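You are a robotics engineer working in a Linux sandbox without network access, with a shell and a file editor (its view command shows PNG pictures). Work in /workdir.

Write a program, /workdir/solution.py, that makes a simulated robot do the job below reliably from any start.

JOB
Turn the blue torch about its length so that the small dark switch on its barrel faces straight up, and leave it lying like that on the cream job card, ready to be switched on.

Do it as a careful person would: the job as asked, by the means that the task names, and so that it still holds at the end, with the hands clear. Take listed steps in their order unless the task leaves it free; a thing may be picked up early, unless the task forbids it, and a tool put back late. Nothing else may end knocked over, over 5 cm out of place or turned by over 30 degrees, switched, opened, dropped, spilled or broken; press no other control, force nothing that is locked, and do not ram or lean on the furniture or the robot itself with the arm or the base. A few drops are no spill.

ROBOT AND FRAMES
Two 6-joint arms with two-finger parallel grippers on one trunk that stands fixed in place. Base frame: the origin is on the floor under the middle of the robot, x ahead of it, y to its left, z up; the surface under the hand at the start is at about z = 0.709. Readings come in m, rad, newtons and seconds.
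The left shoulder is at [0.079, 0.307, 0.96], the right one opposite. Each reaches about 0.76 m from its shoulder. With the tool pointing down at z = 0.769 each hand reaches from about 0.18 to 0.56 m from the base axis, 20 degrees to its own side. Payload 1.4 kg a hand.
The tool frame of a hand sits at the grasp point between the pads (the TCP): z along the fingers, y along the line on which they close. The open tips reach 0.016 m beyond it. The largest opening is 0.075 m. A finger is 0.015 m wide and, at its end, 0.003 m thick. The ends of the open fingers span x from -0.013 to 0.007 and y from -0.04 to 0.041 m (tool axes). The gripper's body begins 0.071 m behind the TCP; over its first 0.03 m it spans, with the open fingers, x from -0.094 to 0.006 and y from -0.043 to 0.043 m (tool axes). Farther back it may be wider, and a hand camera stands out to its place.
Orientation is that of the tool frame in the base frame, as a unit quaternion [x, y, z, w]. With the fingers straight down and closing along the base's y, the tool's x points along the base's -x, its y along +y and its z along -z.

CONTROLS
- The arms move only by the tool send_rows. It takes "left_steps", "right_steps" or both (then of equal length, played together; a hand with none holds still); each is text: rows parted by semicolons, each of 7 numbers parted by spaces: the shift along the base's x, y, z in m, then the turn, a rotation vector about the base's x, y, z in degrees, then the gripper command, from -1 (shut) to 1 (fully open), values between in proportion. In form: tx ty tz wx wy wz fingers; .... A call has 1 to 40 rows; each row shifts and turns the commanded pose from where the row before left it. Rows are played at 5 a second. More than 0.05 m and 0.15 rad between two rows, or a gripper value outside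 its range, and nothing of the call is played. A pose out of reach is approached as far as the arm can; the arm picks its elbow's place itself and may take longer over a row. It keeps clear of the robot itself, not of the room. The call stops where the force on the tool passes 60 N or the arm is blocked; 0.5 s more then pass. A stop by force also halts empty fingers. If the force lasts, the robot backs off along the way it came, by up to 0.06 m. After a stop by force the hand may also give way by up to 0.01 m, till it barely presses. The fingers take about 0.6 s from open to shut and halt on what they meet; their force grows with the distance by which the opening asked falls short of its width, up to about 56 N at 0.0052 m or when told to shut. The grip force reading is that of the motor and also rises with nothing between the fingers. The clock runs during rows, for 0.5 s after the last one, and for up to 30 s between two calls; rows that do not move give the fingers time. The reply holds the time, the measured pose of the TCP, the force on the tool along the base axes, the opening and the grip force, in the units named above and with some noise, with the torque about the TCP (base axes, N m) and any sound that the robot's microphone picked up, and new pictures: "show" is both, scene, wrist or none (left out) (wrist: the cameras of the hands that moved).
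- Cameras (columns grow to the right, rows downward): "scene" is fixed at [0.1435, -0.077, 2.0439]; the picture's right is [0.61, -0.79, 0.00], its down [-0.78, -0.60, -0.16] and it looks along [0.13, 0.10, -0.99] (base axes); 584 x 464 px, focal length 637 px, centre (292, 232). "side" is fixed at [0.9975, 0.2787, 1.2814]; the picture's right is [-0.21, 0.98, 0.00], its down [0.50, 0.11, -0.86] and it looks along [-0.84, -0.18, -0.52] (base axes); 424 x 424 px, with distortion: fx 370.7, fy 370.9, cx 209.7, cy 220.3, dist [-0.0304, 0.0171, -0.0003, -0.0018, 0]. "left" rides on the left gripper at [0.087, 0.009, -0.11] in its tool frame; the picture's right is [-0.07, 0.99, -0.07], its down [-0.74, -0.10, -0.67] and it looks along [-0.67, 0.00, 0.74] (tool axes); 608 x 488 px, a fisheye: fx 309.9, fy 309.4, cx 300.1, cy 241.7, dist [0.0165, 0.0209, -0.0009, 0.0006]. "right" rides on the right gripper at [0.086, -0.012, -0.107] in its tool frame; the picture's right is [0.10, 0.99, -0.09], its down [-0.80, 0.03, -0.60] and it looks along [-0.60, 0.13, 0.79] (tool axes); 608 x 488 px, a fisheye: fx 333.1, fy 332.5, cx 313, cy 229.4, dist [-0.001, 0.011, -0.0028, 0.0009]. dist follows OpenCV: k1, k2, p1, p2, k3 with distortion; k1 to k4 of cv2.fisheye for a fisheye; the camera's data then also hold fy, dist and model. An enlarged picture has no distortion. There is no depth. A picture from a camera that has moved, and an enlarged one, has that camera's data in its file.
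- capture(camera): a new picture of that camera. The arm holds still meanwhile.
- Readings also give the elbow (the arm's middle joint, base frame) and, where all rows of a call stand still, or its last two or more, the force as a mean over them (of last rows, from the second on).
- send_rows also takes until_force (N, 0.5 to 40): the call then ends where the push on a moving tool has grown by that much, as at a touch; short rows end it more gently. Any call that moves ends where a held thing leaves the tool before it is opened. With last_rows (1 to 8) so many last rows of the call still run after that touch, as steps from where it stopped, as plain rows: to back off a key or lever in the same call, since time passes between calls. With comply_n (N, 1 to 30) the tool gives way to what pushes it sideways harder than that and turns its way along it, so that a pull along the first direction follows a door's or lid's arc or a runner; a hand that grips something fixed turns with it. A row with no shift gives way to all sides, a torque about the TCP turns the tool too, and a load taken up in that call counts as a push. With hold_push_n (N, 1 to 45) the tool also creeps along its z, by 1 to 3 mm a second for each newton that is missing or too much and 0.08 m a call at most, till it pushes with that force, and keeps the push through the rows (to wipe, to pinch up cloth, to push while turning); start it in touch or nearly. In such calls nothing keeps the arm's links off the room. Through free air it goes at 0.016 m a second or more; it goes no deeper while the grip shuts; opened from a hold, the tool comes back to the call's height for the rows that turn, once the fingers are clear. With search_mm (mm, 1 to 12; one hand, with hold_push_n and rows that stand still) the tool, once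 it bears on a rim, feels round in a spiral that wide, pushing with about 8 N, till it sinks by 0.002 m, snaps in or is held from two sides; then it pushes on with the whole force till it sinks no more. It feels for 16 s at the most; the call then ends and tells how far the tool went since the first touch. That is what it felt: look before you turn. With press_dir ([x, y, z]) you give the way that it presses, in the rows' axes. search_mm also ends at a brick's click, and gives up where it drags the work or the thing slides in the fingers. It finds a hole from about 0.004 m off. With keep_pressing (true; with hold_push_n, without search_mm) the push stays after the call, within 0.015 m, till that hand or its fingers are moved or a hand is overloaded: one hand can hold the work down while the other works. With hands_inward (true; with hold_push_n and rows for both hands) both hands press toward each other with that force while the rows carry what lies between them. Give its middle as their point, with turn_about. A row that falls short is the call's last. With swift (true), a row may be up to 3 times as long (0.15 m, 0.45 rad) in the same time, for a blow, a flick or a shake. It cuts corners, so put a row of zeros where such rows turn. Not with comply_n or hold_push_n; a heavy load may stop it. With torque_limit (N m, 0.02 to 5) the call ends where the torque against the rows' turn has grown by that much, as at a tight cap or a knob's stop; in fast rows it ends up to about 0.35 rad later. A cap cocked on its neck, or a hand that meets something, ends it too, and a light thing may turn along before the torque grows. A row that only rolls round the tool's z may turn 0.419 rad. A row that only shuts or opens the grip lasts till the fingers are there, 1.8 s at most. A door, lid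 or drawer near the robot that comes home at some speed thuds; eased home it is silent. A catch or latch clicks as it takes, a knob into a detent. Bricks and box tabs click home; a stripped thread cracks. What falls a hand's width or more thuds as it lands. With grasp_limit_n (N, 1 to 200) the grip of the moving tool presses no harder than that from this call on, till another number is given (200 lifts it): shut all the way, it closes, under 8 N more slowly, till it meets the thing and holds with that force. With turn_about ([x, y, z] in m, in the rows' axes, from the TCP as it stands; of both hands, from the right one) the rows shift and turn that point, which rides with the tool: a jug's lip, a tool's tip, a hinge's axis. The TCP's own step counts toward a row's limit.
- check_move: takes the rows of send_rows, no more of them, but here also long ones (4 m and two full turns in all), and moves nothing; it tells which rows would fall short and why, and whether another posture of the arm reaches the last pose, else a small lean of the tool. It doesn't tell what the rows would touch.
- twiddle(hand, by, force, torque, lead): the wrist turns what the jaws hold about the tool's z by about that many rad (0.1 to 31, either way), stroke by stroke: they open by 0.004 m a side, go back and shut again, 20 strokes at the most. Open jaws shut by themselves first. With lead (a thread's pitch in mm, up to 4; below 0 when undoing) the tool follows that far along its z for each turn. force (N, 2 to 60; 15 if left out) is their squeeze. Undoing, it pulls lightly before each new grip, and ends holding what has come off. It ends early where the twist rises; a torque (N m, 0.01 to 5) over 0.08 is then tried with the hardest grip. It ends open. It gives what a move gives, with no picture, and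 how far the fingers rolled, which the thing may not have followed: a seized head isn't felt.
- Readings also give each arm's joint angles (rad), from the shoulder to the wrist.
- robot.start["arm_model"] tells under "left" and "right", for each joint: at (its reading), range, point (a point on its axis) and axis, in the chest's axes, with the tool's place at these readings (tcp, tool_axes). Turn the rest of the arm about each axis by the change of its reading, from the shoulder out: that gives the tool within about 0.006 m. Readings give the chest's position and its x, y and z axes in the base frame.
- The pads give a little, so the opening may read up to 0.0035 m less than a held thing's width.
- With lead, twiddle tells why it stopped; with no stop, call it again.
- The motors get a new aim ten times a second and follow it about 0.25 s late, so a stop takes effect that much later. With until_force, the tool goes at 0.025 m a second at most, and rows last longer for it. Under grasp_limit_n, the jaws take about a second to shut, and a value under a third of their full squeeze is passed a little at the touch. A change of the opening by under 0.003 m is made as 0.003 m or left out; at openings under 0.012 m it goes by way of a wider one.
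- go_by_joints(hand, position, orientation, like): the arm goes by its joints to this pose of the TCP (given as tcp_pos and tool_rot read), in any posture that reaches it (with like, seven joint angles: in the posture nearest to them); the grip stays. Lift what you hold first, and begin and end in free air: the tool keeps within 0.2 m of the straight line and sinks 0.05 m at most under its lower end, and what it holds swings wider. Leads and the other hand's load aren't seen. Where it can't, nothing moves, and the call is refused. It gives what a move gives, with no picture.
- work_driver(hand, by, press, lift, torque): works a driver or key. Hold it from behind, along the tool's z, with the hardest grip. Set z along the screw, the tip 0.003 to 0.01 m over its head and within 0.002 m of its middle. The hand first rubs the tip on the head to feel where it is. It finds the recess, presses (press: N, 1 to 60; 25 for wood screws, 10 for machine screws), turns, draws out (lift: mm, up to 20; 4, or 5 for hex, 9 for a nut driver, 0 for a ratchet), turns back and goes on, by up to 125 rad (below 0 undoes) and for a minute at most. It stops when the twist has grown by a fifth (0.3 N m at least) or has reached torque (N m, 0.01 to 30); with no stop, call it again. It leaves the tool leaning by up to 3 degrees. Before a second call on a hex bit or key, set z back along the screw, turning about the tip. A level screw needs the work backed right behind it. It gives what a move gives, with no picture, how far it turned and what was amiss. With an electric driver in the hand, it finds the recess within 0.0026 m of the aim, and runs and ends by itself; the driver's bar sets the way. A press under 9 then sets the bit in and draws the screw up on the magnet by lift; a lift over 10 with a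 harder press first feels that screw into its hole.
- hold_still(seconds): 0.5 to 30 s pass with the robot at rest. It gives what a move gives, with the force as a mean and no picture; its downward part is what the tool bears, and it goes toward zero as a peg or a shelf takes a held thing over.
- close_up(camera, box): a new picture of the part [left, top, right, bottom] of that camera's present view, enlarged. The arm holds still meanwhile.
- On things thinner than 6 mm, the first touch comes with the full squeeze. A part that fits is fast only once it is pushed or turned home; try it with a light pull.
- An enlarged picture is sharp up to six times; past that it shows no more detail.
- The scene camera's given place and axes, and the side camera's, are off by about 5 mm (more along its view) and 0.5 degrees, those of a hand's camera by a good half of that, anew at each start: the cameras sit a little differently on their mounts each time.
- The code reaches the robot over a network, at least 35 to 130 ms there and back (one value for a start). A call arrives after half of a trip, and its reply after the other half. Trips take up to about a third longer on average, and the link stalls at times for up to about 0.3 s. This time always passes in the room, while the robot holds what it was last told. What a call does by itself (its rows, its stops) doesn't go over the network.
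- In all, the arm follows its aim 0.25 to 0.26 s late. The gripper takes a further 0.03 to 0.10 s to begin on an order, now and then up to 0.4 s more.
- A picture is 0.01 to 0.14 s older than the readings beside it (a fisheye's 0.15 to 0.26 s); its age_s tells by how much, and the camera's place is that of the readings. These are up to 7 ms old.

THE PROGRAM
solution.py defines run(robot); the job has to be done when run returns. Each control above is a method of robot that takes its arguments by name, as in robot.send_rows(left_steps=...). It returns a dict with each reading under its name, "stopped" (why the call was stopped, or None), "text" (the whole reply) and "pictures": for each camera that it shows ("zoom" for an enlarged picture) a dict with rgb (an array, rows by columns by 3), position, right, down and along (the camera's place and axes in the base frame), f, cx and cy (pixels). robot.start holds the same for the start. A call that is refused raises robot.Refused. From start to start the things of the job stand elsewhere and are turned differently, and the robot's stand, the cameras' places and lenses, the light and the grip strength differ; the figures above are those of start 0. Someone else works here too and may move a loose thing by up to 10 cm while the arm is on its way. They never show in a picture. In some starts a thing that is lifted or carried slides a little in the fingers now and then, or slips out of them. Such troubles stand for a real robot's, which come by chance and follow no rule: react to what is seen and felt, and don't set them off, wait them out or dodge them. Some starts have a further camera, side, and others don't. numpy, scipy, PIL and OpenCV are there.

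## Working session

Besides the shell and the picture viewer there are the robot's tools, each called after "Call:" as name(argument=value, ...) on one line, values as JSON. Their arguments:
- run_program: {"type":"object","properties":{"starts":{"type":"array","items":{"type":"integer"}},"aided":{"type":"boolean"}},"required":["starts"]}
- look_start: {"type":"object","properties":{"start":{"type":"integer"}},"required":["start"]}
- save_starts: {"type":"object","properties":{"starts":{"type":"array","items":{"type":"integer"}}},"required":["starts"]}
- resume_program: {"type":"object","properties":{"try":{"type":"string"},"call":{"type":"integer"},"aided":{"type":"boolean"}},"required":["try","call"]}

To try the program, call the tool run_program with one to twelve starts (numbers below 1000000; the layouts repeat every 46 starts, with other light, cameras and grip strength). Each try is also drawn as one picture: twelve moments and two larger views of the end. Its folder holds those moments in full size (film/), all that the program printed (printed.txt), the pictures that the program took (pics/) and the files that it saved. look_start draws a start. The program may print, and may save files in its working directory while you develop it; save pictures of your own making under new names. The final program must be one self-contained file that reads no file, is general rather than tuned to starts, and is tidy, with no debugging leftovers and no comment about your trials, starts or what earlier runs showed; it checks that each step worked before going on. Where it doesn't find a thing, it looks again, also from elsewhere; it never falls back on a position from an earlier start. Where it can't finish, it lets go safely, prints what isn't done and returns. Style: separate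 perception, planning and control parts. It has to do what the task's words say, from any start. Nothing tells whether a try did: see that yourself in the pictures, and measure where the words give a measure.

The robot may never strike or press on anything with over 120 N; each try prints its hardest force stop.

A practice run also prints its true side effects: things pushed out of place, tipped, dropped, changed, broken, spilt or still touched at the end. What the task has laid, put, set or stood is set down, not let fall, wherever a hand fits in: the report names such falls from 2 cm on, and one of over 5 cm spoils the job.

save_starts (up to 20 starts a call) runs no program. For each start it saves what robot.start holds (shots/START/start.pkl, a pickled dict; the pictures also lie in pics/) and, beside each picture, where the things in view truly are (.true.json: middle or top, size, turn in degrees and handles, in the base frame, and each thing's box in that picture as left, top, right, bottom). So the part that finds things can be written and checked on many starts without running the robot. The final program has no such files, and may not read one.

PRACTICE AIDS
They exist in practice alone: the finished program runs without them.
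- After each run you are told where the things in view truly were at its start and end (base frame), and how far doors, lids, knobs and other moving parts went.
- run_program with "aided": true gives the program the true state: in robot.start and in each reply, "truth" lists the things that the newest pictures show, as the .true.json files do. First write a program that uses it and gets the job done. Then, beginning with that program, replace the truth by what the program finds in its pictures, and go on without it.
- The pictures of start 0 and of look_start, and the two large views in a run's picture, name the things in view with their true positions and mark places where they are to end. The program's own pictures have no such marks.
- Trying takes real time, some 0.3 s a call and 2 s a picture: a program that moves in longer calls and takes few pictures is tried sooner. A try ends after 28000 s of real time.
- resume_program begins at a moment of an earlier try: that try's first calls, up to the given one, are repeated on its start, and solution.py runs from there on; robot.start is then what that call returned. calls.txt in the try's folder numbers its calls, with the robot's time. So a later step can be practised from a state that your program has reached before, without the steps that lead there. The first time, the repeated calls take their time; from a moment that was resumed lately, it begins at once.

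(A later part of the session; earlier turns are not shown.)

Call:
run_program(starts=[1,3,4,5,6,8,9,10,11,12,13,14], aided=true)

```text
start 1: the program ran to its end; ended at 300 s after 205 calls; force stops 0; side effects: none; picture: runs/025_start1/film.png
truly, at the start (base frame, m): torch middle [0.372, 0.024, 0.71], turned 177.0 degrees; job card middle [0.426, -0.134, 0.691], turned -175.0 degrees; shaft blank middle [0.546, -0.243, 0.851], turned 172.0 degrees; shaft blank middle [0.559, -0.232, 0.857], turned 170.0 degrees; shaft blank middle [0.56, -0.265, 0.851], turned -17.0 degrees; shaft blank middle [0.566, -0.274, 0.857], turned -14.0 degrees; shaft blank middle [0.57, -0.271, 0.865], turned -9.0 degrees; shaft blank middle [0.559, -0.295, 0.851], turned -17.0 degrees; shaft blank middle [0.578, -0.262, 0.862], turned -8.0 degrees; shaft blank middle [0.572, -0.3, 0.858], turned -16.0 degrees; shaft blank middle [0.565, -0.314, 0.851], turned -19.0 degrees; shaft blank middle [0.588, -0.274, 0.857], turned -11.0 degrees; shaft blank middle [0.6, -0.234, 0.863], turned 175.0 degrees; shaft blank middle [0.587, -0.289, 0.851], turned -21.0 degrees; shaft blank middle [0.373, 0.048, 0.698], turned 83.0 degrees; shaft blank middle [0.602, -0.266, 0.855], turned -17.0 degrees
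truly, at the end (base frame, m): torch middle [0.428, -0.161, 0.711], turned -132.0 degrees; job card middle [0.426, -0.134, 0.691], turned -175.0 degrees; shaft blank middle [0.559, -0.295, 0.851], turned -17.0 degrees; shaft blank middle [0.565, -0.314, 0.851], turned -19.0 degrees; shaft blank middle [0.546, -0.243, 0.851], turned 172.0 degrees; shaft blank middle [0.572, -0.3, 0.858], turned -16.0 degrees; shaft blank middle [0.56, -0.265, 0.851], turned -17.0 degrees; shaft blank middle [0.566, -0.274, 0.857], turned -14.0 degrees; shaft blank middle [0.57, -0.271, 0.865], turned -9.0 degrees; shaft blank middle [0.58, -0.33, 0.851], turned -24.0 degrees; shaft blank middle [0.559, -0.232, 0.857], turned 170.0 degrees; driving dog middle [0.447, -0.345, 0.696], turned -150.0 degrees; steel shaft stand middle [0.465, 0.449, 0.709], turned -165.0 degrees; shaft blank middle [0.578, -0.262, 0.862], turned -8.0 degrees; shaft blank middle [0.587, -0.289, 0.851], turned -21.0 degrees; shaft blank middle [0.588, -0.274, 0.857], turned -11.0 degrees
truly, parts that move: dog thumb screw turns from 0 (shut) to 810 (open) degrees: 0 at the start, 0 to 0 on the way, 0 at the end; dog screw stem slides from 0 (shut) to 3 (open) mm: -0 at the start, -0 to -0 on the way, -0 at the end; yellow gauge case lid turns from 0 (shut) to 110 (open) degrees: -0 at the start, -0 to -0 on the way, -0 at the end

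start 3: the program ran to its end; ended at 509 s after 377 calls; force stops 0; side effects: none; picture: runs/025_start3/film.png
truly, at the start (base frame, m): torch middle [0.403, 0.086, 0.747], turned -172.0 degrees; job card middle [0.296, -0.065, 0.695], turned -77.0 degrees; dark green tray middle [0.409, 0.186, 0.71], turned -172.0 degrees; shaft blank middle [0.397, 0.134, 0.703], turned -82.0 degrees; shaft blank middle [0.524, -0.231, 0.858], turned 179.0 degrees; shaft blank middle [0.535, -0.217, 0.864], turned 177.0 degrees; shaft blank middle [0.54, -0.251, 0.858], turned -10.0 degrees; shaft blank middle [0.558, -0.245, 0.869], turned 0.0 degrees; shaft blank middle [0.577, -0.214, 0.871], turned -177.0 degrees; red parts bin middle [0.478, 0.4, 0.72], turned -163.0 degrees; shaft blank middle [0.625, -0.19, 0.864], turned 88.0 degrees; driving dog middle [0.425, -0.315, 0.7], turned 165.0 degrees; shaft blank middle [0.62, -0.252, 0.859], turned -10.0 degrees; dog thumb screw middle [0.46, -0.324, 0.7], turned to 0.0 degrees (shut 0.0, open 810.0); shaft blank middle [0.62, -0.284, 0.858], turned -13.0 degrees; shaft blank middle [0.63, -0.278, 0.865], turned -16.0 degrees
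truly, at the end (base frame, m): torch middle [0.274, -0.066, 0.718], turned -120.0 degrees; job card middle [0.298, -0.063, 0.695], turned -77.0 degrees; shaft blank middle [0.524, -0.231, 0.858], turned 179.0 degrees; shaft blank middle [0.54, -0.251, 0.858], turned -10.0 degrees; shaft blank middle [0.535, -0.217, 0.864], turned 177.0 degrees; shaft blank middle [0.558, -0.245, 0.869], turned 0.0 degrees; driving dog middle [0.425, -0.315, 0.7], turned 165.0 degrees; shaft blank middle [0.417, -0.483, 0.699], turned -176.0 degrees; steel shaft stand middle [0.438, 0.503, 0.714], turned -178.0 degrees; red parts bin middle [0.478, 0.4, 0.72], turned -163.0 degrees; dog thumb screw middle [0.46, -0.324, 0.7], turned to 0.0 degrees (shut 0.0, open 810.0); shaft blank middle [0.577, -0.214, 0.871], turned -177.0 degrees; dark green tray middle [0.409, 0.186, 0.71], turned -172.0 degrees; shaft blank middle [0.62, -0.284, 0.858], turned -13.0 degrees; shaft blank middle [0.625, -0.301, 0.858], turned -11.0 degrees; infeed lever middle [0.277, -0.768, 0.891], turned to 0.0 degrees (shut 0.0, open 50.0)
truly, parts that move: dog thumb screw turns from 0 (shut) to 810 (open) degrees: 0 at the start, 0 to 0 on the way, 0 at the end; feed handwheel turns from -720 (shut) to 720 (open) degrees: 0 at the start, 0 to 0 on the way, 0 at the end; yellow gauge case lid turns from 0 (shut) to 110 (open) degrees: -0 at the start, -0 to -0 on the way, -0 at the end; dog screw stem slides from 0 (shut) to 3 (open) mm: -0 at the start, -0 to -0 on the way, -0 at the end; infeed lever turns from 0 (shut) to 50 (open) degrees: 0 at the start, 0 to 0 on the way, 0 at the end

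start 4: the program ran to its end; ended at 193 s after 123 calls; force stops 0; side effects: none; picture: runs/025_start4/film.png
truly, at the start (base frame, m): torch middle [0.34, 0.093, 0.735], turned -171.0 degrees; job card middle [0.342, -0.19, 0.709], turned 171.0 degrees; shaft blank middle [0.544, -0.201, 0.874], turned -175.0 degrees; shaft blank middle [0.555, -0.186, 0.881], turned -177.0 degrees; shaft blank middle [0.325, 0.12, 0.716], turned -81.0 degrees; shaft blank middle [0.563, -0.219, 0.874], turned -4.0 degrees; shaft blank middle [0.581, -0.212, 0.885], turned 5.0 degrees; dark green tray middle [0.336, 0.174, 0.722], turned -171.0 degrees; shaft blank middle [0.596, -0.179, 0.887], turned -172.0 degrees; shaft blank middle [0.609, -0.135, 0.874], turned 92.0 degrees; driving dog middle [0.454, -0.327, 0.714], turned -171.0 degrees; dog thumb screw middle [0.49, -0.322, 0.714], turned to 0.0 degrees (shut 0.0, open 810.0); shaft blank middle [0.643, -0.149, 0.88], turned 93.0 degrees; shaft blank middle [0.645, -0.142, 0.874], turned 94.0 degrees; shaft blank middle [0.647, -0.245, 0.874], turned -8.0 degrees; shaft blank middle [0.657, -0.238, 0.881], turned -10.0 degrees
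truly, at the end (base frame, m): torch middle [0.336, -0.213, 0.732], turned -145.0 degrees; job card middle [0.342, -0.19, 0.709], turned 171.0 degrees; red parts bin middle [0.455, 0.415, 0.734], turned -166.0 degrees; steel shaft stand middle [0.424, 0.515, 0.728], turned 170.0 degrees; driving dog middle [0.454, -0.327, 0.714], turned -171.0 degrees; shaft blank middle [0.544, -0.201, 0.874], turned -175.0 degrees; shaft blank middle [0.462, -0.466, 0.713], turned -170.0 degrees; dark green tray middle [0.336, 0.173, 0.722], turned -171.0 degrees; shaft blank middle [0.563, -0.219, 0.874], turned -4.0 degrees; shaft blank middle [0.555, -0.186, 0.881], turned -177.0 degrees; shaft blank middle [0.581, -0.212, 0.885], turned 5.0 degrees; shaft blank middle [0.325, 0.12, 0.717], turned -81.0 degrees; feed handwheel middle [0.208, -0.724, 0.803], turned to 0.0 degrees (shut -720.0, open 720.0); shaft blank middle [0.62, -0.247, 0.881], turned -7.0 degrees; infeed lever middle [0.349, -0.767, 0.907], turned to 0.0 degrees (shut 0.0, open 50.0); shaft blank middle [0.596, -0.179, 0.887], turned -172.0 degrees
truly, parts that move: dog thumb screw turns from 0 (shut) to 810 (open) degrees: 0 at the start, 0 to 0 on the way, 0 at the end; feed handwheel turns from -720 (shut) to 720 (open) degrees: 0 at the start, 0 to 0 on the way, 0 at the end; infeed lever turns from 0 (shut) to 50 (open) degrees: 0 at the start, 0 to 0 on the way, 0 at the end; dog screw stem slides from 0 (shut) to 3 (open) mm: 0 at the start, 0 to 0 on the way, 0 at the end; yellow gauge case lid turns from 0 (shut) to 110 (open) degrees: -0 at the start, -0 to -0 on the way, -0 at the end

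start 5: the program ran to its end; ended at 204 s after 127 calls; force stops 0; side effects: none; picture: runs/025_start5/film.png
truly, at the start (base frame, m): torch middle [0.369, 0.148, 0.833], turned -180.0 degrees; job card middle [0.48, 0.018, 0.781], turned -91.0 degrees; shaft blank middle [0.368, 0.203, 0.789], turned -90.0 degrees; dark green tray middle [0.389, 0.259, 0.796], turned -180.0 degrees; red parts bin middle [0.473, 0.454, 0.808], turned 178.0 degrees; driving dog middle [0.456, -0.393, 0.787], turned -159.0 degrees; dog thumb screw middle [0.494, -0.379, 0.787], turned to 0.0 degrees (shut 0.0, open 810.0); yellow gauge case lid middle [0.69, 0.01, 0.811], turned to -0.0 degrees (shut 0.0, open 110.0); yellow gauge case middle [0.69, 0.011, 0.794], turned 159.0 degrees; steel shaft stand middle [0.448, 0.622, 0.803], turned -117.0 degrees
truly, at the end (base frame, m): torch middle [0.452, 0.02, 0.804], turned 133.0 degrees; job card middle [0.48, 0.018, 0.781], turned -91.0 degrees; dark green tray middle [0.389, 0.259, 0.796], turned -180.0 degrees; shaft blank middle [0.368, 0.203, 0.789], turned -90.0 degrees; driving dog middle [0.456, -0.393, 0.787], turned -159.0 degrees; red parts bin middle [0.473, 0.454, 0.808], turned 178.0 degrees; dog thumb screw middle [0.494, -0.379, 0.787], turned to 0.0 degrees (shut 0.0, open 810.0); shaft blank middle [0.475, -0.505, 0.785], turned -172.0 degrees; feed handwheel middle [0.184, -0.779, 0.886], turned to 0.0 degrees (shut -720.0, open 720.0)
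truly, parts that move: dog thumb screw turns from 0 (shut) to 810 (open) degrees: 0 at the start, 0 to 0 on the way, 0 at the end; yellow gauge case lid turns from 0 (shut) to 110 (open) degrees: -0 at the start, -0 to -0 on the way, -0 at the end; feed handwheel turns from -720 (shut) to 720 (open) degrees: 0 at the start, 0 to 0 on the way, 0 at the end; dog screw stem slides from -1 (shut) to 3 (open) mm: -0 at the start, -0 to -0 on the way, -0 at the end

start 6: the program ran to its end; ended at 189 s after 125 calls; force stops 0; side effects: none; picture: runs/025_start6/film.png
truly, at the start (base frame, m): torch middle [0.507, 0.105, 0.816], turned 178.0 degrees; job card middle [0.406, -0.06, 0.788], turned 89.0 degrees; shaft blank middle [0.498, 0.143, 0.796], turned -92.0 degrees; dark green tray middle [0.522, 0.199, 0.802], turned 178.0 degrees; driving dog middle [0.54, -0.422, 0.794], turned -146.0 degrees; dog thumb screw middle [0.573, -0.399, 0.794], turned to 0.0 degrees (shut 0.0, open 810.0)
truly, at the end (base frame, m): torch middle [0.383, -0.059, 0.813], turned 132.0 degrees; job card middle [0.41, -0.06, 0.788], turned 88.0 degrees; driving dog middle [0.54, -0.422, 0.794], turned -146.0 degrees; dog thumb screw middle [0.573, -0.399, 0.794], turned to 0.0 degrees (shut 0.0, open 810.0); dark green tray middle [0.522, 0.199, 0.802], turned 178.0 degrees; shaft blank middle [0.498, 0.143, 0.796], turned -92.0 degrees; shaft blank middle [0.588, -0.553, 0.792], turned -172.0 degrees; red parts bin middle [0.651, 0.446, 0.815], turned -173.0 degrees
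truly, parts that move: dog thumb screw turns from 0 (shut) to 810 (open) degrees: 0 at the start, 0 to 0 on the way, 0 at the end; yellow gauge case lid turns from 0 (shut) to 110 (open) degrees: -0 at the start, -0 to -0 on the way, -0 at the end; dog screw stem slides from -1 (shut) to 3 (open) mm: -0 at the start, -0 to -0 on the way, -0 at the end

start 8: the program ran to its end; ended at 197 s after 120 calls; force stops 0; side effects: none; picture: runs/025_start8/film.png
truly, at the start (base frame, m): torch middle [0.385, 0.034, 0.769], turned -176.0 degrees; job card middle [0.401, -0.067, 0.719], turned -77.0 degrees; shaft blank middle [0.536, -0.264, 0.897], turned -171.0 degrees; shaft blank middle [0.521, -0.297, 0.895], turned 6.0 degrees; shaft blank middle [0.381, 0.083, 0.727], turned -86.0 degrees; dark green tray middle [0.396, 0.135, 0.733], turned -176.0 degrees; shaft blank middle [0.546, -0.296, 0.888], turned -3.0 degrees; shaft blank middle [0.553, -0.316, 0.89], turned 2.0 degrees; shaft blank middle [0.584, -0.297, 0.885], turned -4.0 degrees; shaft blank middle [0.56, -0.332, 0.891], turned -6.0 degrees; shaft blank middle [0.588, -0.329, 0.884], turned -7.0 degrees; shaft blank middle [0.597, -0.322, 0.891], turned -10.0 degrees; shaft blank middle [0.594, -0.346, 0.884], turned -5.0 degrees; shaft blank middle [0.616, -0.344, 0.884], turned -3.0 degrees; driving dog middle [0.388, -0.396, 0.725], turned 118.0 degrees; yellow hole plate middle [0.648, -0.315, 0.801], turned -173.0 degrees
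truly, at the end (base frame, m): torch middle [0.379, -0.082, 0.742], turned -120.0 degrees; job card middle [0.401, -0.067, 0.719], turned -77.0 degrees; shaft blank middle [0.495, -0.272, 0.89], turned -177.0 degrees; driving dog middle [0.388, -0.396, 0.725], turned 118.0 degrees; shaft blank middle [0.536, -0.264, 0.897], turned -171.0 degrees; shaft blank middle [0.553, -0.316, 0.89], turned 2.0 degrees; dog thumb screw middle [0.405, -0.428, 0.725], turned to 0.0 degrees (shut 0.0, open 810.0); steel shaft stand middle [0.439, 0.458, 0.739], turned -163.0 degrees; shaft blank middle [0.386, -0.533, 0.723], turned -179.0 degrees; shaft blank middle [0.588, -0.329, 0.884], turned -7.0 degrees; shaft blank middle [0.594, -0.346, 0.884], turned -5.0 degrees; shaft blank middle [0.597, -0.322, 0.891], turned -10.0 degrees; shaft blank middle [0.549, -0.22, 0.884], turned 93.0 degrees; shaft blank middle [0.616, -0.344, 0.884], turned -3.0 degrees; ground shaft middle [0.627, -0.375, 0.845], turned -173.0 degrees; dark green tray middle [0.396, 0.135, 0.733], turned -176.0 degrees
truly, parts that move: dog thumb screw turns from 0 (shut) to 810 (open) degrees: 0 at the start, 0 to 0 on the way, 0 at the end; yellow gauge case lid turns from 0 (shut) to 110 (open) degrees: -0 at the start, -0 to -0 on the way, -0 at the end

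start 9: the program ran to its end; ended at 264 s after 172 calls; force stops 0; side effects: none; picture: runs/025_start9/film.png
truly, at the start (base frame, m): torch middle [0.422, 0.037, 0.755], turned 169.0 degrees; job card middle [0.377, -0.202, 0.705], turned -16.0 degrees; steel shaft stand middle [0.53, 0.471, 0.723], turned 147.0 degrees; shaft blank middle [0.53, -0.322, 0.87], turned -177.0 degrees; shaft blank middle [0.54, -0.307, 0.876], turned -179.0 degrees; shaft blank middle [0.547, -0.341, 0.87], turned -6.0 degrees; shaft blank middle [0.559, -0.345, 0.883], turned 2.0 degrees; shaft blank middle [0.556, -0.349, 0.876], turned -3.0 degrees; shaft blank middle [0.566, -0.334, 0.88], turned 4.0 degrees; shaft blank middle [0.552, -0.371, 0.87], turned -6.0 degrees; shaft blank middle [0.582, -0.301, 0.882], turned -173.0 degrees; shaft blank middle [0.578, -0.344, 0.876], turned 0.0 degrees; shaft blank middle [0.567, -0.374, 0.877], turned -4.0 degrees; shaft blank middle [0.563, -0.389, 0.87], turned -8.0 degrees; shaft blank middle [0.59, -0.334, 0.873], turned -6.0 degrees; shaft blank middle [0.579, -0.36, 0.87], turned -10.0 degrees
truly, at the end (base frame, m): torch middle [0.382, -0.176, 0.726], turned 121.0 degrees; job card middle [0.376, -0.202, 0.705], turned -15.0 degrees; shaft blank middle [0.53, -0.322, 0.87], turned -177.0 degrees; shaft blank middle [0.54, -0.307, 0.876], turned -179.0 degrees; shaft blank middle [0.547, -0.341, 0.87], turned -6.0 degrees; shaft blank middle [0.552, -0.371, 0.87], turned -6.0 degrees; shaft blank middle [0.556, -0.349, 0.876], turned -3.0 degrees; shaft blank middle [0.559, -0.345, 0.883], turned 2.0 degrees; shaft blank middle [0.563, -0.389, 0.87], turned -8.0 degrees; shaft blank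 middle [0.567, -0.374, 0.877], turned -4.0 degrees; shaft blank middle [0.566, -0.334, 0.88], turned 4.0 degrees; shaft blank middle [0.578, -0.344, 0.876], turned 0.0 degrees; shaft blank middle [0.579, -0.36, 0.87], turned -10.0 degrees; driving dog middle [0.446, -0.392, 0.711], turned 127.0 degrees; shaft blank middle [0.581, -0.403, 0.87], turned -12.0 degrees; shaft blank middle [0.582, -0.301, 0.882], turned -173.0 degrees
truly, parts that move: dog thumb screw turns from 0 (shut) to 810 (open) degrees: 0 at the start, 0 to 0 on the way, 0 at the end; yellow gauge case lid turns from 0 (shut) to 110 (open) degrees: -0 at the start, -0 to -0 on the way, -0 at the end

start 10: the program ran to its end; ended at 190 s after 115 calls; force stops 0; side effects: none; picture: runs/025_start10/film.png
truly, at the start (base frame, m): torch middle [0.407, 0.096, 0.797], turned 180.0 degrees; job card middle [0.37, -0.141, 0.77], turned 7.0 degrees; shaft blank middle [0.397, 0.13, 0.778], turned -90.0 degrees; dark green tray middle [0.417, 0.186, 0.785], turned -180.0 degrees; shaft blank middle [0.6, -0.237, 0.951], turned 179.0 degrees; shaft blank middle [0.613, -0.222, 0.958], turned 177.0 degrees; driving dog middle [0.462, -0.362, 0.776], turned 167.0 degrees; shaft blank middle [0.658, -0.219, 0.965], turned -178.0 degrees; dog thumb screw middle [0.501, -0.372, 0.776], turned to 0.0 degrees (shut 0.0, open 810.0); shaft blank middle [0.678, -0.173, 0.951], turned 86.0 degrees; shaft blank middle [0.712, -0.193, 0.957], turned 87.0 degrees; shaft blank middle [0.716, -0.186, 0.951], turned 88.0 degrees; red parts bin middle [0.519, 0.435, 0.8], turned -168.0 degrees
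truly, at the end (base frame, m): torch middle [0.367, -0.113, 0.794], turned 144.0 degrees; job card middle [0.37, -0.141, 0.77], turned 7.0 degrees; driving dog middle [0.462, -0.362, 0.776], turned 167.0 degrees; dog thumb screw middle [0.501, -0.372, 0.776], turned to 0.0 degrees (shut 0.0, open 810.0); shaft blank middle [0.48, -0.516, 0.775], turned -176.0 degrees; dark green tray middle [0.417, 0.186, 0.785], turned -180.0 degrees; red parts bin middle [0.519, 0.435, 0.8], turned -168.0 degrees; shaft blank middle [0.397, 0.13, 0.779], turned -90.0 degrees; steel shaft stand middle [0.505, 0.56, 0.792], turned -179.0 degrees; shaft blank middle [0.6, -0.237, 0.951], turned 179.0 degrees; shaft blank middle [0.613, -0.222, 0.958], turned 177.0 degrees; shaft blank middle [0.638, -0.254, 0.963], turned -1.0 degrees; feed handwheel middle [0.174, -0.766, 0.874], turned to 0.0 degrees (shut -720.0, open 720.0); shaft blank middle [0.658, -0.219, 0.965], turned -178.0 degrees
truly, parts that move: dog thumb screw turns from 0 (shut) to 810 (open) degrees: 0 at the start, 0 to 0 on the way, 0 at the end; dog screw stem slides from -1 (shut) to 3 (open) mm: -0 at the start, -0 to -0 on the way, -0 at the end; yellow gauge case lid turns from 0 (shut) to 110 (open) degrees: -0 at the start, -0 to -0 on the way, -0 at the end; feed handwheel turns from -720 (shut) to 720 (open) degrees: 0 at the start, 0 to 0 on the way, 0 at the end

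start 11: the program ran to its end; ended at 626 s after 434 calls; force stops 0; side effects: none; picture: runs/025_start11/film.png
truly, at the start (base frame, m): torch middle [0.373, 0.098, 0.704], turned -177.0 degrees; job card middle [0.42, -0.062, 0.678], turned -103.0 degrees; shaft blank middle [0.361, 0.127, 0.686], turned -87.0 degrees; dark green tray middle [0.377, 0.177, 0.693], turned -177.0 degrees; shaft blank middle [0.622, -0.179, 0.848], turned -174.0 degrees; shaft blank middle [0.629, -0.211, 0.84], turned -7.0 degrees; shaft blank middle [0.636, -0.138, 0.836], turned 90.0 degrees; shaft blank middle [0.641, -0.246, 0.842], turned -9.0 degrees; shaft blank middle [0.667, -0.153, 0.842], turned 91.0 degrees; shaft blank middle [0.67, -0.147, 0.836], turned 91.0 degrees; shaft blank middle [0.665, -0.214, 0.837], turned -8.0 degrees; shaft blank middle [0.667, -0.245, 0.836], turned -10.0 degrees; red parts bin middle [0.451, 0.37, 0.702], turned -176.0 degrees; shaft blank middle [0.693, -0.261, 0.836], turned -6.0 degrees
truly, at the end (base frame, m): torch middle [0.389, -0.078, 0.701], turned -142.0 degrees; job card middle [0.412, -0.085, 0.678], turned -100.0 degrees; red parts bin middle [0.451, 0.37, 0.702], turned -176.0 degrees; feed handwheel middle [0.214, -0.676, 0.768], turned to 0.0 degrees (shut -720.0, open 720.0); infeed lever middle [0.347, -0.724, 0.868], turned to 0.0 degrees (shut 0.0, open 50.0); steel shaft stand middle [0.454, 0.495, 0.697], turned -176.0 degrees; feed rate knob middle [0.277, -0.741, 0.865], turned to 0.0 degrees (shut 0.0, open 180.0); shaft blank middle [0.469, -0.442, 0.682], turned -173.0 degrees; dark green tray middle [0.377, 0.176, 0.693], turned -177.0 degrees; second dwell knob middle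 [0.405, -0.731, 0.865], turned to 0.0 degrees (shut 0.0, open 180.0); driving dog middle [0.514, -0.382, 0.683], turned 128.0 degrees; shaft blank middle [0.361, 0.127, 0.686], turned -87.0 degrees; spark-out knob middle [0.127, -0.755, 0.868], turned to 0.0 degrees (shut 0.0, open 180.0); table speed knob middle [0.458, -0.729, 0.865], turned to 0.0 degrees (shut 0.0, open 180.0); dog thumb screw middle [0.536, -0.41, 0.683], turned to 0.0 degrees (shut 0.0, open 810.0); reversing lever middle [0.361, -0.773, 0.866], turned to -0.0 degrees (shut 0.0, open 22.0)
truly, parts that move: feed handwheel turns from -720 (shut) to 720 (open) degrees: 0 at the start, 0 to 0 on the way, 0 at the end; second dwell knob turns from 0 (shut) to 180 (open) degrees: 0 at the start, 0 to 0 on the way, 0 at the end; dog thumb screw turns from 0 (shut) to 810 (open) degrees: 0 at the start, 0 to 0 on the way, 0 at the end; table speed knob turns from 0 (shut) to 180 (open) degrees: 0 at the start, 0 to 0 on the way, 0 at the end; yellow gauge case lid turns from 0 (shut) to 110 (open) degrees: -0 at the start, -0 to -0 on the way, -0 at the end; infeed lever turns from 0 (shut) to 50 (open) degrees: 0 at the start, 0 to 0 on the way, 0 at the end; feed rate knob turns from 0 (shut) to 180 (open) degrees: 0 at the start, 0 to 0 on the way, 0 at the end; spark-out knob turns from 0 (shut) to 180 (open) degrees: 0 at the start, 0 to 0 on the way, 0 at the end

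start 12: the program ran to its end; ended at 211 s after 127 calls; force stops 0; side effects: none; picture: runs/025_start12/film.png
truly, at the start (base frame, m): torch middle [0.342, 0.04, 0.723], turned 177.0 degrees; job card middle [0.453, -0.027, 0.702], turned 99.0 degrees; shaft blank middle [0.347, 0.133, 0.71], turned -93.0 degrees; dark green tray middle [0.369, 0.182, 0.716], turned 177.0 degrees; shaft blank middle [0.624, -0.284, 0.866], turned -25.0 degrees; shaft blank middle [0.645, -0.225, 0.87], turned 74.0 degrees; shaft blank middle [0.617, -0.315, 0.865], turned -28.0 degrees; shaft blank middle [0.628, -0.312, 0.871], turned -30.0 degrees; shaft blank middle [0.617, -0.333, 0.865], turned -26.0 degrees; driving dog middle [0.344, -0.423, 0.707], turned 169.0 degrees; dog thumb screw middle [0.38, -0.429, 0.707], turned to 0.0 degrees (shut 0.0, open 810.0); shaft blank middle [0.638, -0.339, 0.865], turned -24.0 degrees; red parts bin middle [0.555, 0.351, 0.728], turned 133.0 degrees; ground shaft middle [0.643, -0.349, 0.827], turned 166.0 degrees; steel shaft stand middle [0.464, 0.457, 0.722], turned -130.0 degrees; ground shaft middle [0.637, -0.371, 0.827], turned 166.0 degrees
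truly, at the end (base frame, m): torch middle [0.431, -0.028, 0.724], turned -124.0 degrees; job card middle [0.456, -0.027, 0.702], turned 98.0 degrees; driving dog middle [0.344, -0.423, 0.707], turned 169.0 degrees; dog thumb screw middle [0.38, -0.429, 0.707], turned to 0.0 degrees (shut 0.0, open 810.0); shaft blank middle [0.387, -0.523, 0.706], turned -179.0 degrees; steel shaft stand middle [0.464, 0.457, 0.722], turned -130.0 degrees; dark green tray middle [0.369, 0.182, 0.716], turned 177.0 degrees; shaft blank middle [0.592, -0.237, 0.877], turned 168.0 degrees; shaft blank middle [0.617, -0.333, 0.865], turned -26.0 degrees; shaft blank middle [0.617, -0.315, 0.865], turned -28.0 degrees; shaft blank middle [0.628, -0.312, 0.871], turned -30.0 degrees; shaft blank middle [0.347, 0.133, 0.71], turned -93.0 degrees; shaft blank middle [0.624, -0.284, 0.866], turned -25.0 degrees; shaft blank middle [0.638, -0.339, 0.865], turned -24.0 degrees; ground shaft middle [0.626, -0.415, 0.827], turned 166.0 degrees; ground shaft middle [0.632, -0.393, 0.827], turned 166.0 degrees
truly, parts that move: dog thumb screw turns from 0 (shut) to 810 (open) degrees: 0 at the start, 0 to 0 on the way, 0 at the end; yellow gauge case lid turns from 0 (shut) to 110 (open) degrees: -0 at the start, -0 to -0 on the way, -0 at the end; dog screw stem slides from 0 (shut) to 3 (open) mm: -0 at the start, -0 to -0 on the way, -0 at the end

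start 13: the program ran to its end; ended at 609 s after 370 calls; force stops 0; side effects: none; picture: runs/025_start13/film.png
truly, at the start (base frame, m): torch middle [0.628, 0.142, 0.83], turned 175.0 degrees; job card middle [0.58, -0.172, 0.804], turned 21.0 degrees; shaft blank middle [0.621, 0.178, 0.813], turned -94.0 degrees; dark green tray middle [0.646, 0.233, 0.821], turned 176.0 degrees; driving dog middle [0.612, -0.363, 0.81], turned 173.0 degrees; shaft blank middle [0.724, -0.265, 0.988], turned 172.0 degrees
truly, at the end (base frame, m): torch middle [0.565, -0.14, 0.827], turned 157.0 degrees; job card middle [0.574, -0.169, 0.804], turned 21.0 degrees; feed handwheel middle [0.228, -0.75, 0.909], turned to 0.0 degrees (shut -720.0, open 720.0); shaft blank middle [0.569, -0.533, 0.808], turned 177.0 degrees; driving dog middle [0.612, -0.363, 0.81], turned 173.0 degrees; dog thumb screw middle [0.652, -0.367, 0.81], turned to 0.0 degrees (shut 0.0, open 810.0); shaft blank middle [0.621, 0.178, 0.813], turned -94.0 degrees
truly, parts that move: dog thumb screw turns from 0 (shut) to 810 (open) degrees: 0 at the start, 0 to 0 on the way, 0 at the end; feed handwheel turns from -720 (shut) to 720 (open) degrees: 0 at the start, 0 to 0 on the way, 0 at the end; yellow gauge case lid turns from 0 (shut) to 110 (open) degrees: -0 at the start, -0 to -0 on the way, -0 at the end; dog screw stem slides from -1 (shut) to 3 (open) mm: -0 at the start, -0 to -0 on the way, -0 at the end

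start 14: the program did not end by itself; ended at 13656 s after 1691 calls; force stops 0; side effects: none; picture: runs/025_start14/film.png
truly, at the start (base frame, m): torch middle [0.727, 0.108, 0.813], turned 178.0 degrees; job card middle [0.583, -0.094, 0.787], turned 67.0 degrees
truly, at the end (base frame, m): torch middle [0.568, -0.095, 0.813], turned 107.0 degrees; job card middle [0.6, -0.104, 0.788], turned 64.0 degrees; driving dog middle [0.789, -0.329, 0.794], turned -138.0 degrees; dog thumb screw middle [0.82, -0.302, 0.794], turned to 0.0 degrees (shut 0.0, open 810.0); shaft blank middle [0.76, 0.188, 0.796], turned -95.0 degrees
truly, parts that move: feed handwheel turns from -720 (shut) to 720 (open) degrees: 0 at the start, 0 to 0 on the way, 0 at the end; spark-out knob turns from 0 (shut) to 180 (open) degrees: 0 at the start, 0 to 0 on the way, 0 at the end; dog thumb screw turns from 0 (shut) to 810 (open) degrees: 0 at the start, 0 to 0 on the way, 0 at the end; dog screw stem slides from -1 (shut) to 3 (open) mm: -0 at the start, -0 to -0 on the way, -0 at the end
', 'torch'] {'card', 'torch'} 0.0
  add scene ['card', 'torch'] {'card', 'torch'} 0.1
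  add right ['torch'] {'torch'} 0.2
  add scene ['card', 'torch'] {'card', 'torch'} 0.1
  add right ['torch'] {'torch'} 0.3
  add scene ['card', 'torch'] {'card', 'torch'} 0.1
  add scene ['card', 'torch'] {'card', 'torch'} 0.1
  add scene ['card', 'torch'] {'card', 'torch'} 0.1
  add right ['torch'] {'torch'} 0.2
  add scene ['card', 'torch'] {'card', 'torch'} 0.1
  add right ['torch'] {'torch'} 0.3
  add scene ['card', 'torch'] {'card', 'torch'} 0.1
  add scene ['card', 'torch'] {'card', 'torch'} 0.1
  add right ['torch'] {'torch'} 1.5
Trying again: the right hand's camera did not see the card.
[12685] v851 scene torch [ 0.565 -0.109  0.8  ] yaw -73.5 pitch 1.6 roll 19.4 | err [ -3.  -13.7 -13.3] -0.5 tilt 0  sc 1.00
      v851 scene card True [ 0.605 -0.113  0.777] -117.1 | err [  5.   -8.9 -10.7]
  add scene ['card', 'torch'] {'card', 'torch'} 0.1
  add scene ['card', 'torch'] {'card', 'torch'} 0.1
  add right ['torch'] {'torch'} 0.1
  add scene ['card', 'torch'] {'card', 'torch'} 0.1
  add right ['torch'] {'torch'} 0.1
  add scene ['card', 'torch'] {'card', 'torch'} 0.1
  add right ['torch'] {'torch'} 0.3
  add scene ['card', 'torch'] {'card', 'torch'} 0.1
  add scene ['card', 'torch'] {'card', 'torch'} 0.1
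  add right ['torch'] {'torch'} 1.2
  add scene ['card', 'torch'] {'card', 'torch'} 0.1
  add scene ['card', 'torch'] {'card', 'torch'} 0.1
  add right ['torch'] {'torch'} 1.6
  add right ['torch'] {'torch'} 2.2
  add scene ['card', 'torch'] {'card', 'torch'} 0.1
  add scene ['card', 'torch'] {'card', 'torch'} 0.1
  add right ['torch'] {'torch'} 0.1
  add scene ['torch'] {'torch'} 0.0
Trying again: the right hand's camera did not see the card.
[13286] v876 scene torch [ 0.565 -0.109  0.8  ] yaw -73.5 pitch 1.7 roll 19.4 | err [ -3.1 -13.8 -13.4] -0.5 tilt 0  sc 1.00
      v876 scene card True [ 0.605 -0.113  0.777] -117.1 | err [  5.   -8.9 -10.7]
  add right ['torch'] {'torch'} 0.2
  add scene ['card'] {'card'} 1609.9
  add scene ['card'] set() 942.2
  add scene ['card', 'torch'] {'card', 'torch'} 0.1
  add right ['torch'] {'torch'} 1.5
  add scene ['card', 'torch'] {'card', 'torch'} 0.1
  add scene ['card', 'torch'] {'card', 'torch'} 0.1
  add right ['torch'] {'torch'} 0.2
  add scene ['card', 'torch'] {'card', 'torch'} 0.1
  add scene ['card', 'torch'] {'card', 'torch'} 0.1
  add right ['torch'] {'torch'} 0.6
  add scene ['card', 'torch'] {'card', 'torch'} 0.1
```

```bash
cd /workdir/dev; python summ.py 025
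```

```text
1 r18:rest-162 r18/-18:rest-126 r18/-18:rest-20 r18/-18:(2>4) => ('scene', '-3.1', '22') DONE
3 r18:rest21 r14/18:(2>18) r10/18:(0>18) r10/18:(1>18) r10/-18:(0>18) r10/-18:(0>18) r10/18:(0>0) => ('scene', '1.3', '18') DONE
4 r18:rest20 r14/18:(2>3) => ('scene', '-1.3', '21') DONE
5 l18:rest21 l18/18:(2>3) => ('scene', '-3.6', '21') DONE
6 l18:rest21 l18/18:(2>3) => ('scene', '-3.5', '21') DONE
8 r18:rest21 r18/18:(3>3) => ('scene', '5.4', '15') DONE
9 r18:rest21 r18/18:(2>18) r18/-18:(2>3) => ('scene', '4.7', '15') DONE
10 r22:rest21 r18/18:(2>3) => ('scene', '4.0', '15') DONE
11 <slip> <slip> r18/18:rest89 r18/18:rest54 r18/18:rest90 r18/18:rest54 r18:rest90 r18/18:rest40 r18/18:rest22 <the right arm stopped: stopped in row 3 (right> r18/18:(1>1) => ('scene', '4.8', '17') DONE
12 r22:rest22 r18/18:(2>2) => ('scene', '4.3', '16') DONE
13 <slip> l50:rest13 r22/18:(2>18) r18/18:(2>15) <slip> <slip> r46/-18:(2>3) => ('scene', '4.1', '15') DONE
14 l50/18H:rest18 l50/18:(2>18) l50:(2>18) <the fingers did not close on the torch.> l50:(1>18) l46H:(0>18) l46/18:rest-12 l50H:(0>-18) <the right hand's camera did not see the card.> <the right hand's camera did not see the card.> <the right hand's camera did not see the card.> <the right hand's camera did not see the card.> <the right hand's camera did not see the card.> <the right hand's camera did not see the card.> <the right hand's camera did not see the card.> <the right hand's camera did not see the card.> <the right hand's camera did not see the card.> <the right hand's camera did not see the card.> <the right hand's camera did not see the card.> <the right hand's camera did not see the card.> <the right hand's camera did not see the card.> <the right hand's camera did not see the card.> <the right hand's camera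 did not see the card.> <the right hand's camera did not see the card.> <the right hand's camera did not see the card.> <the right hand's camera did not see the card.> <the right hand's camera did not see the card.> <the right hand's camera did not see the card.> <the right hand's camera did not see the card.> <the right hand's camera did not see the card.> <the right hand's camera did not see the card.> <the right hand's camera did not see the card.> <the right hand's camera did not see the card.> <the right hand's camera did not see the card.> <the right hand's camera did not see the card.> <the right hand's camera did not see the card.> <the right hand's camera did not see the card.> <the right hand's camera did not see the card.> <the right hand's camera did not see the card.> <the right hand's camera did not see the card.> <the right hand's camera did not see the card.> => ('scene', '19.4', '0') []
```

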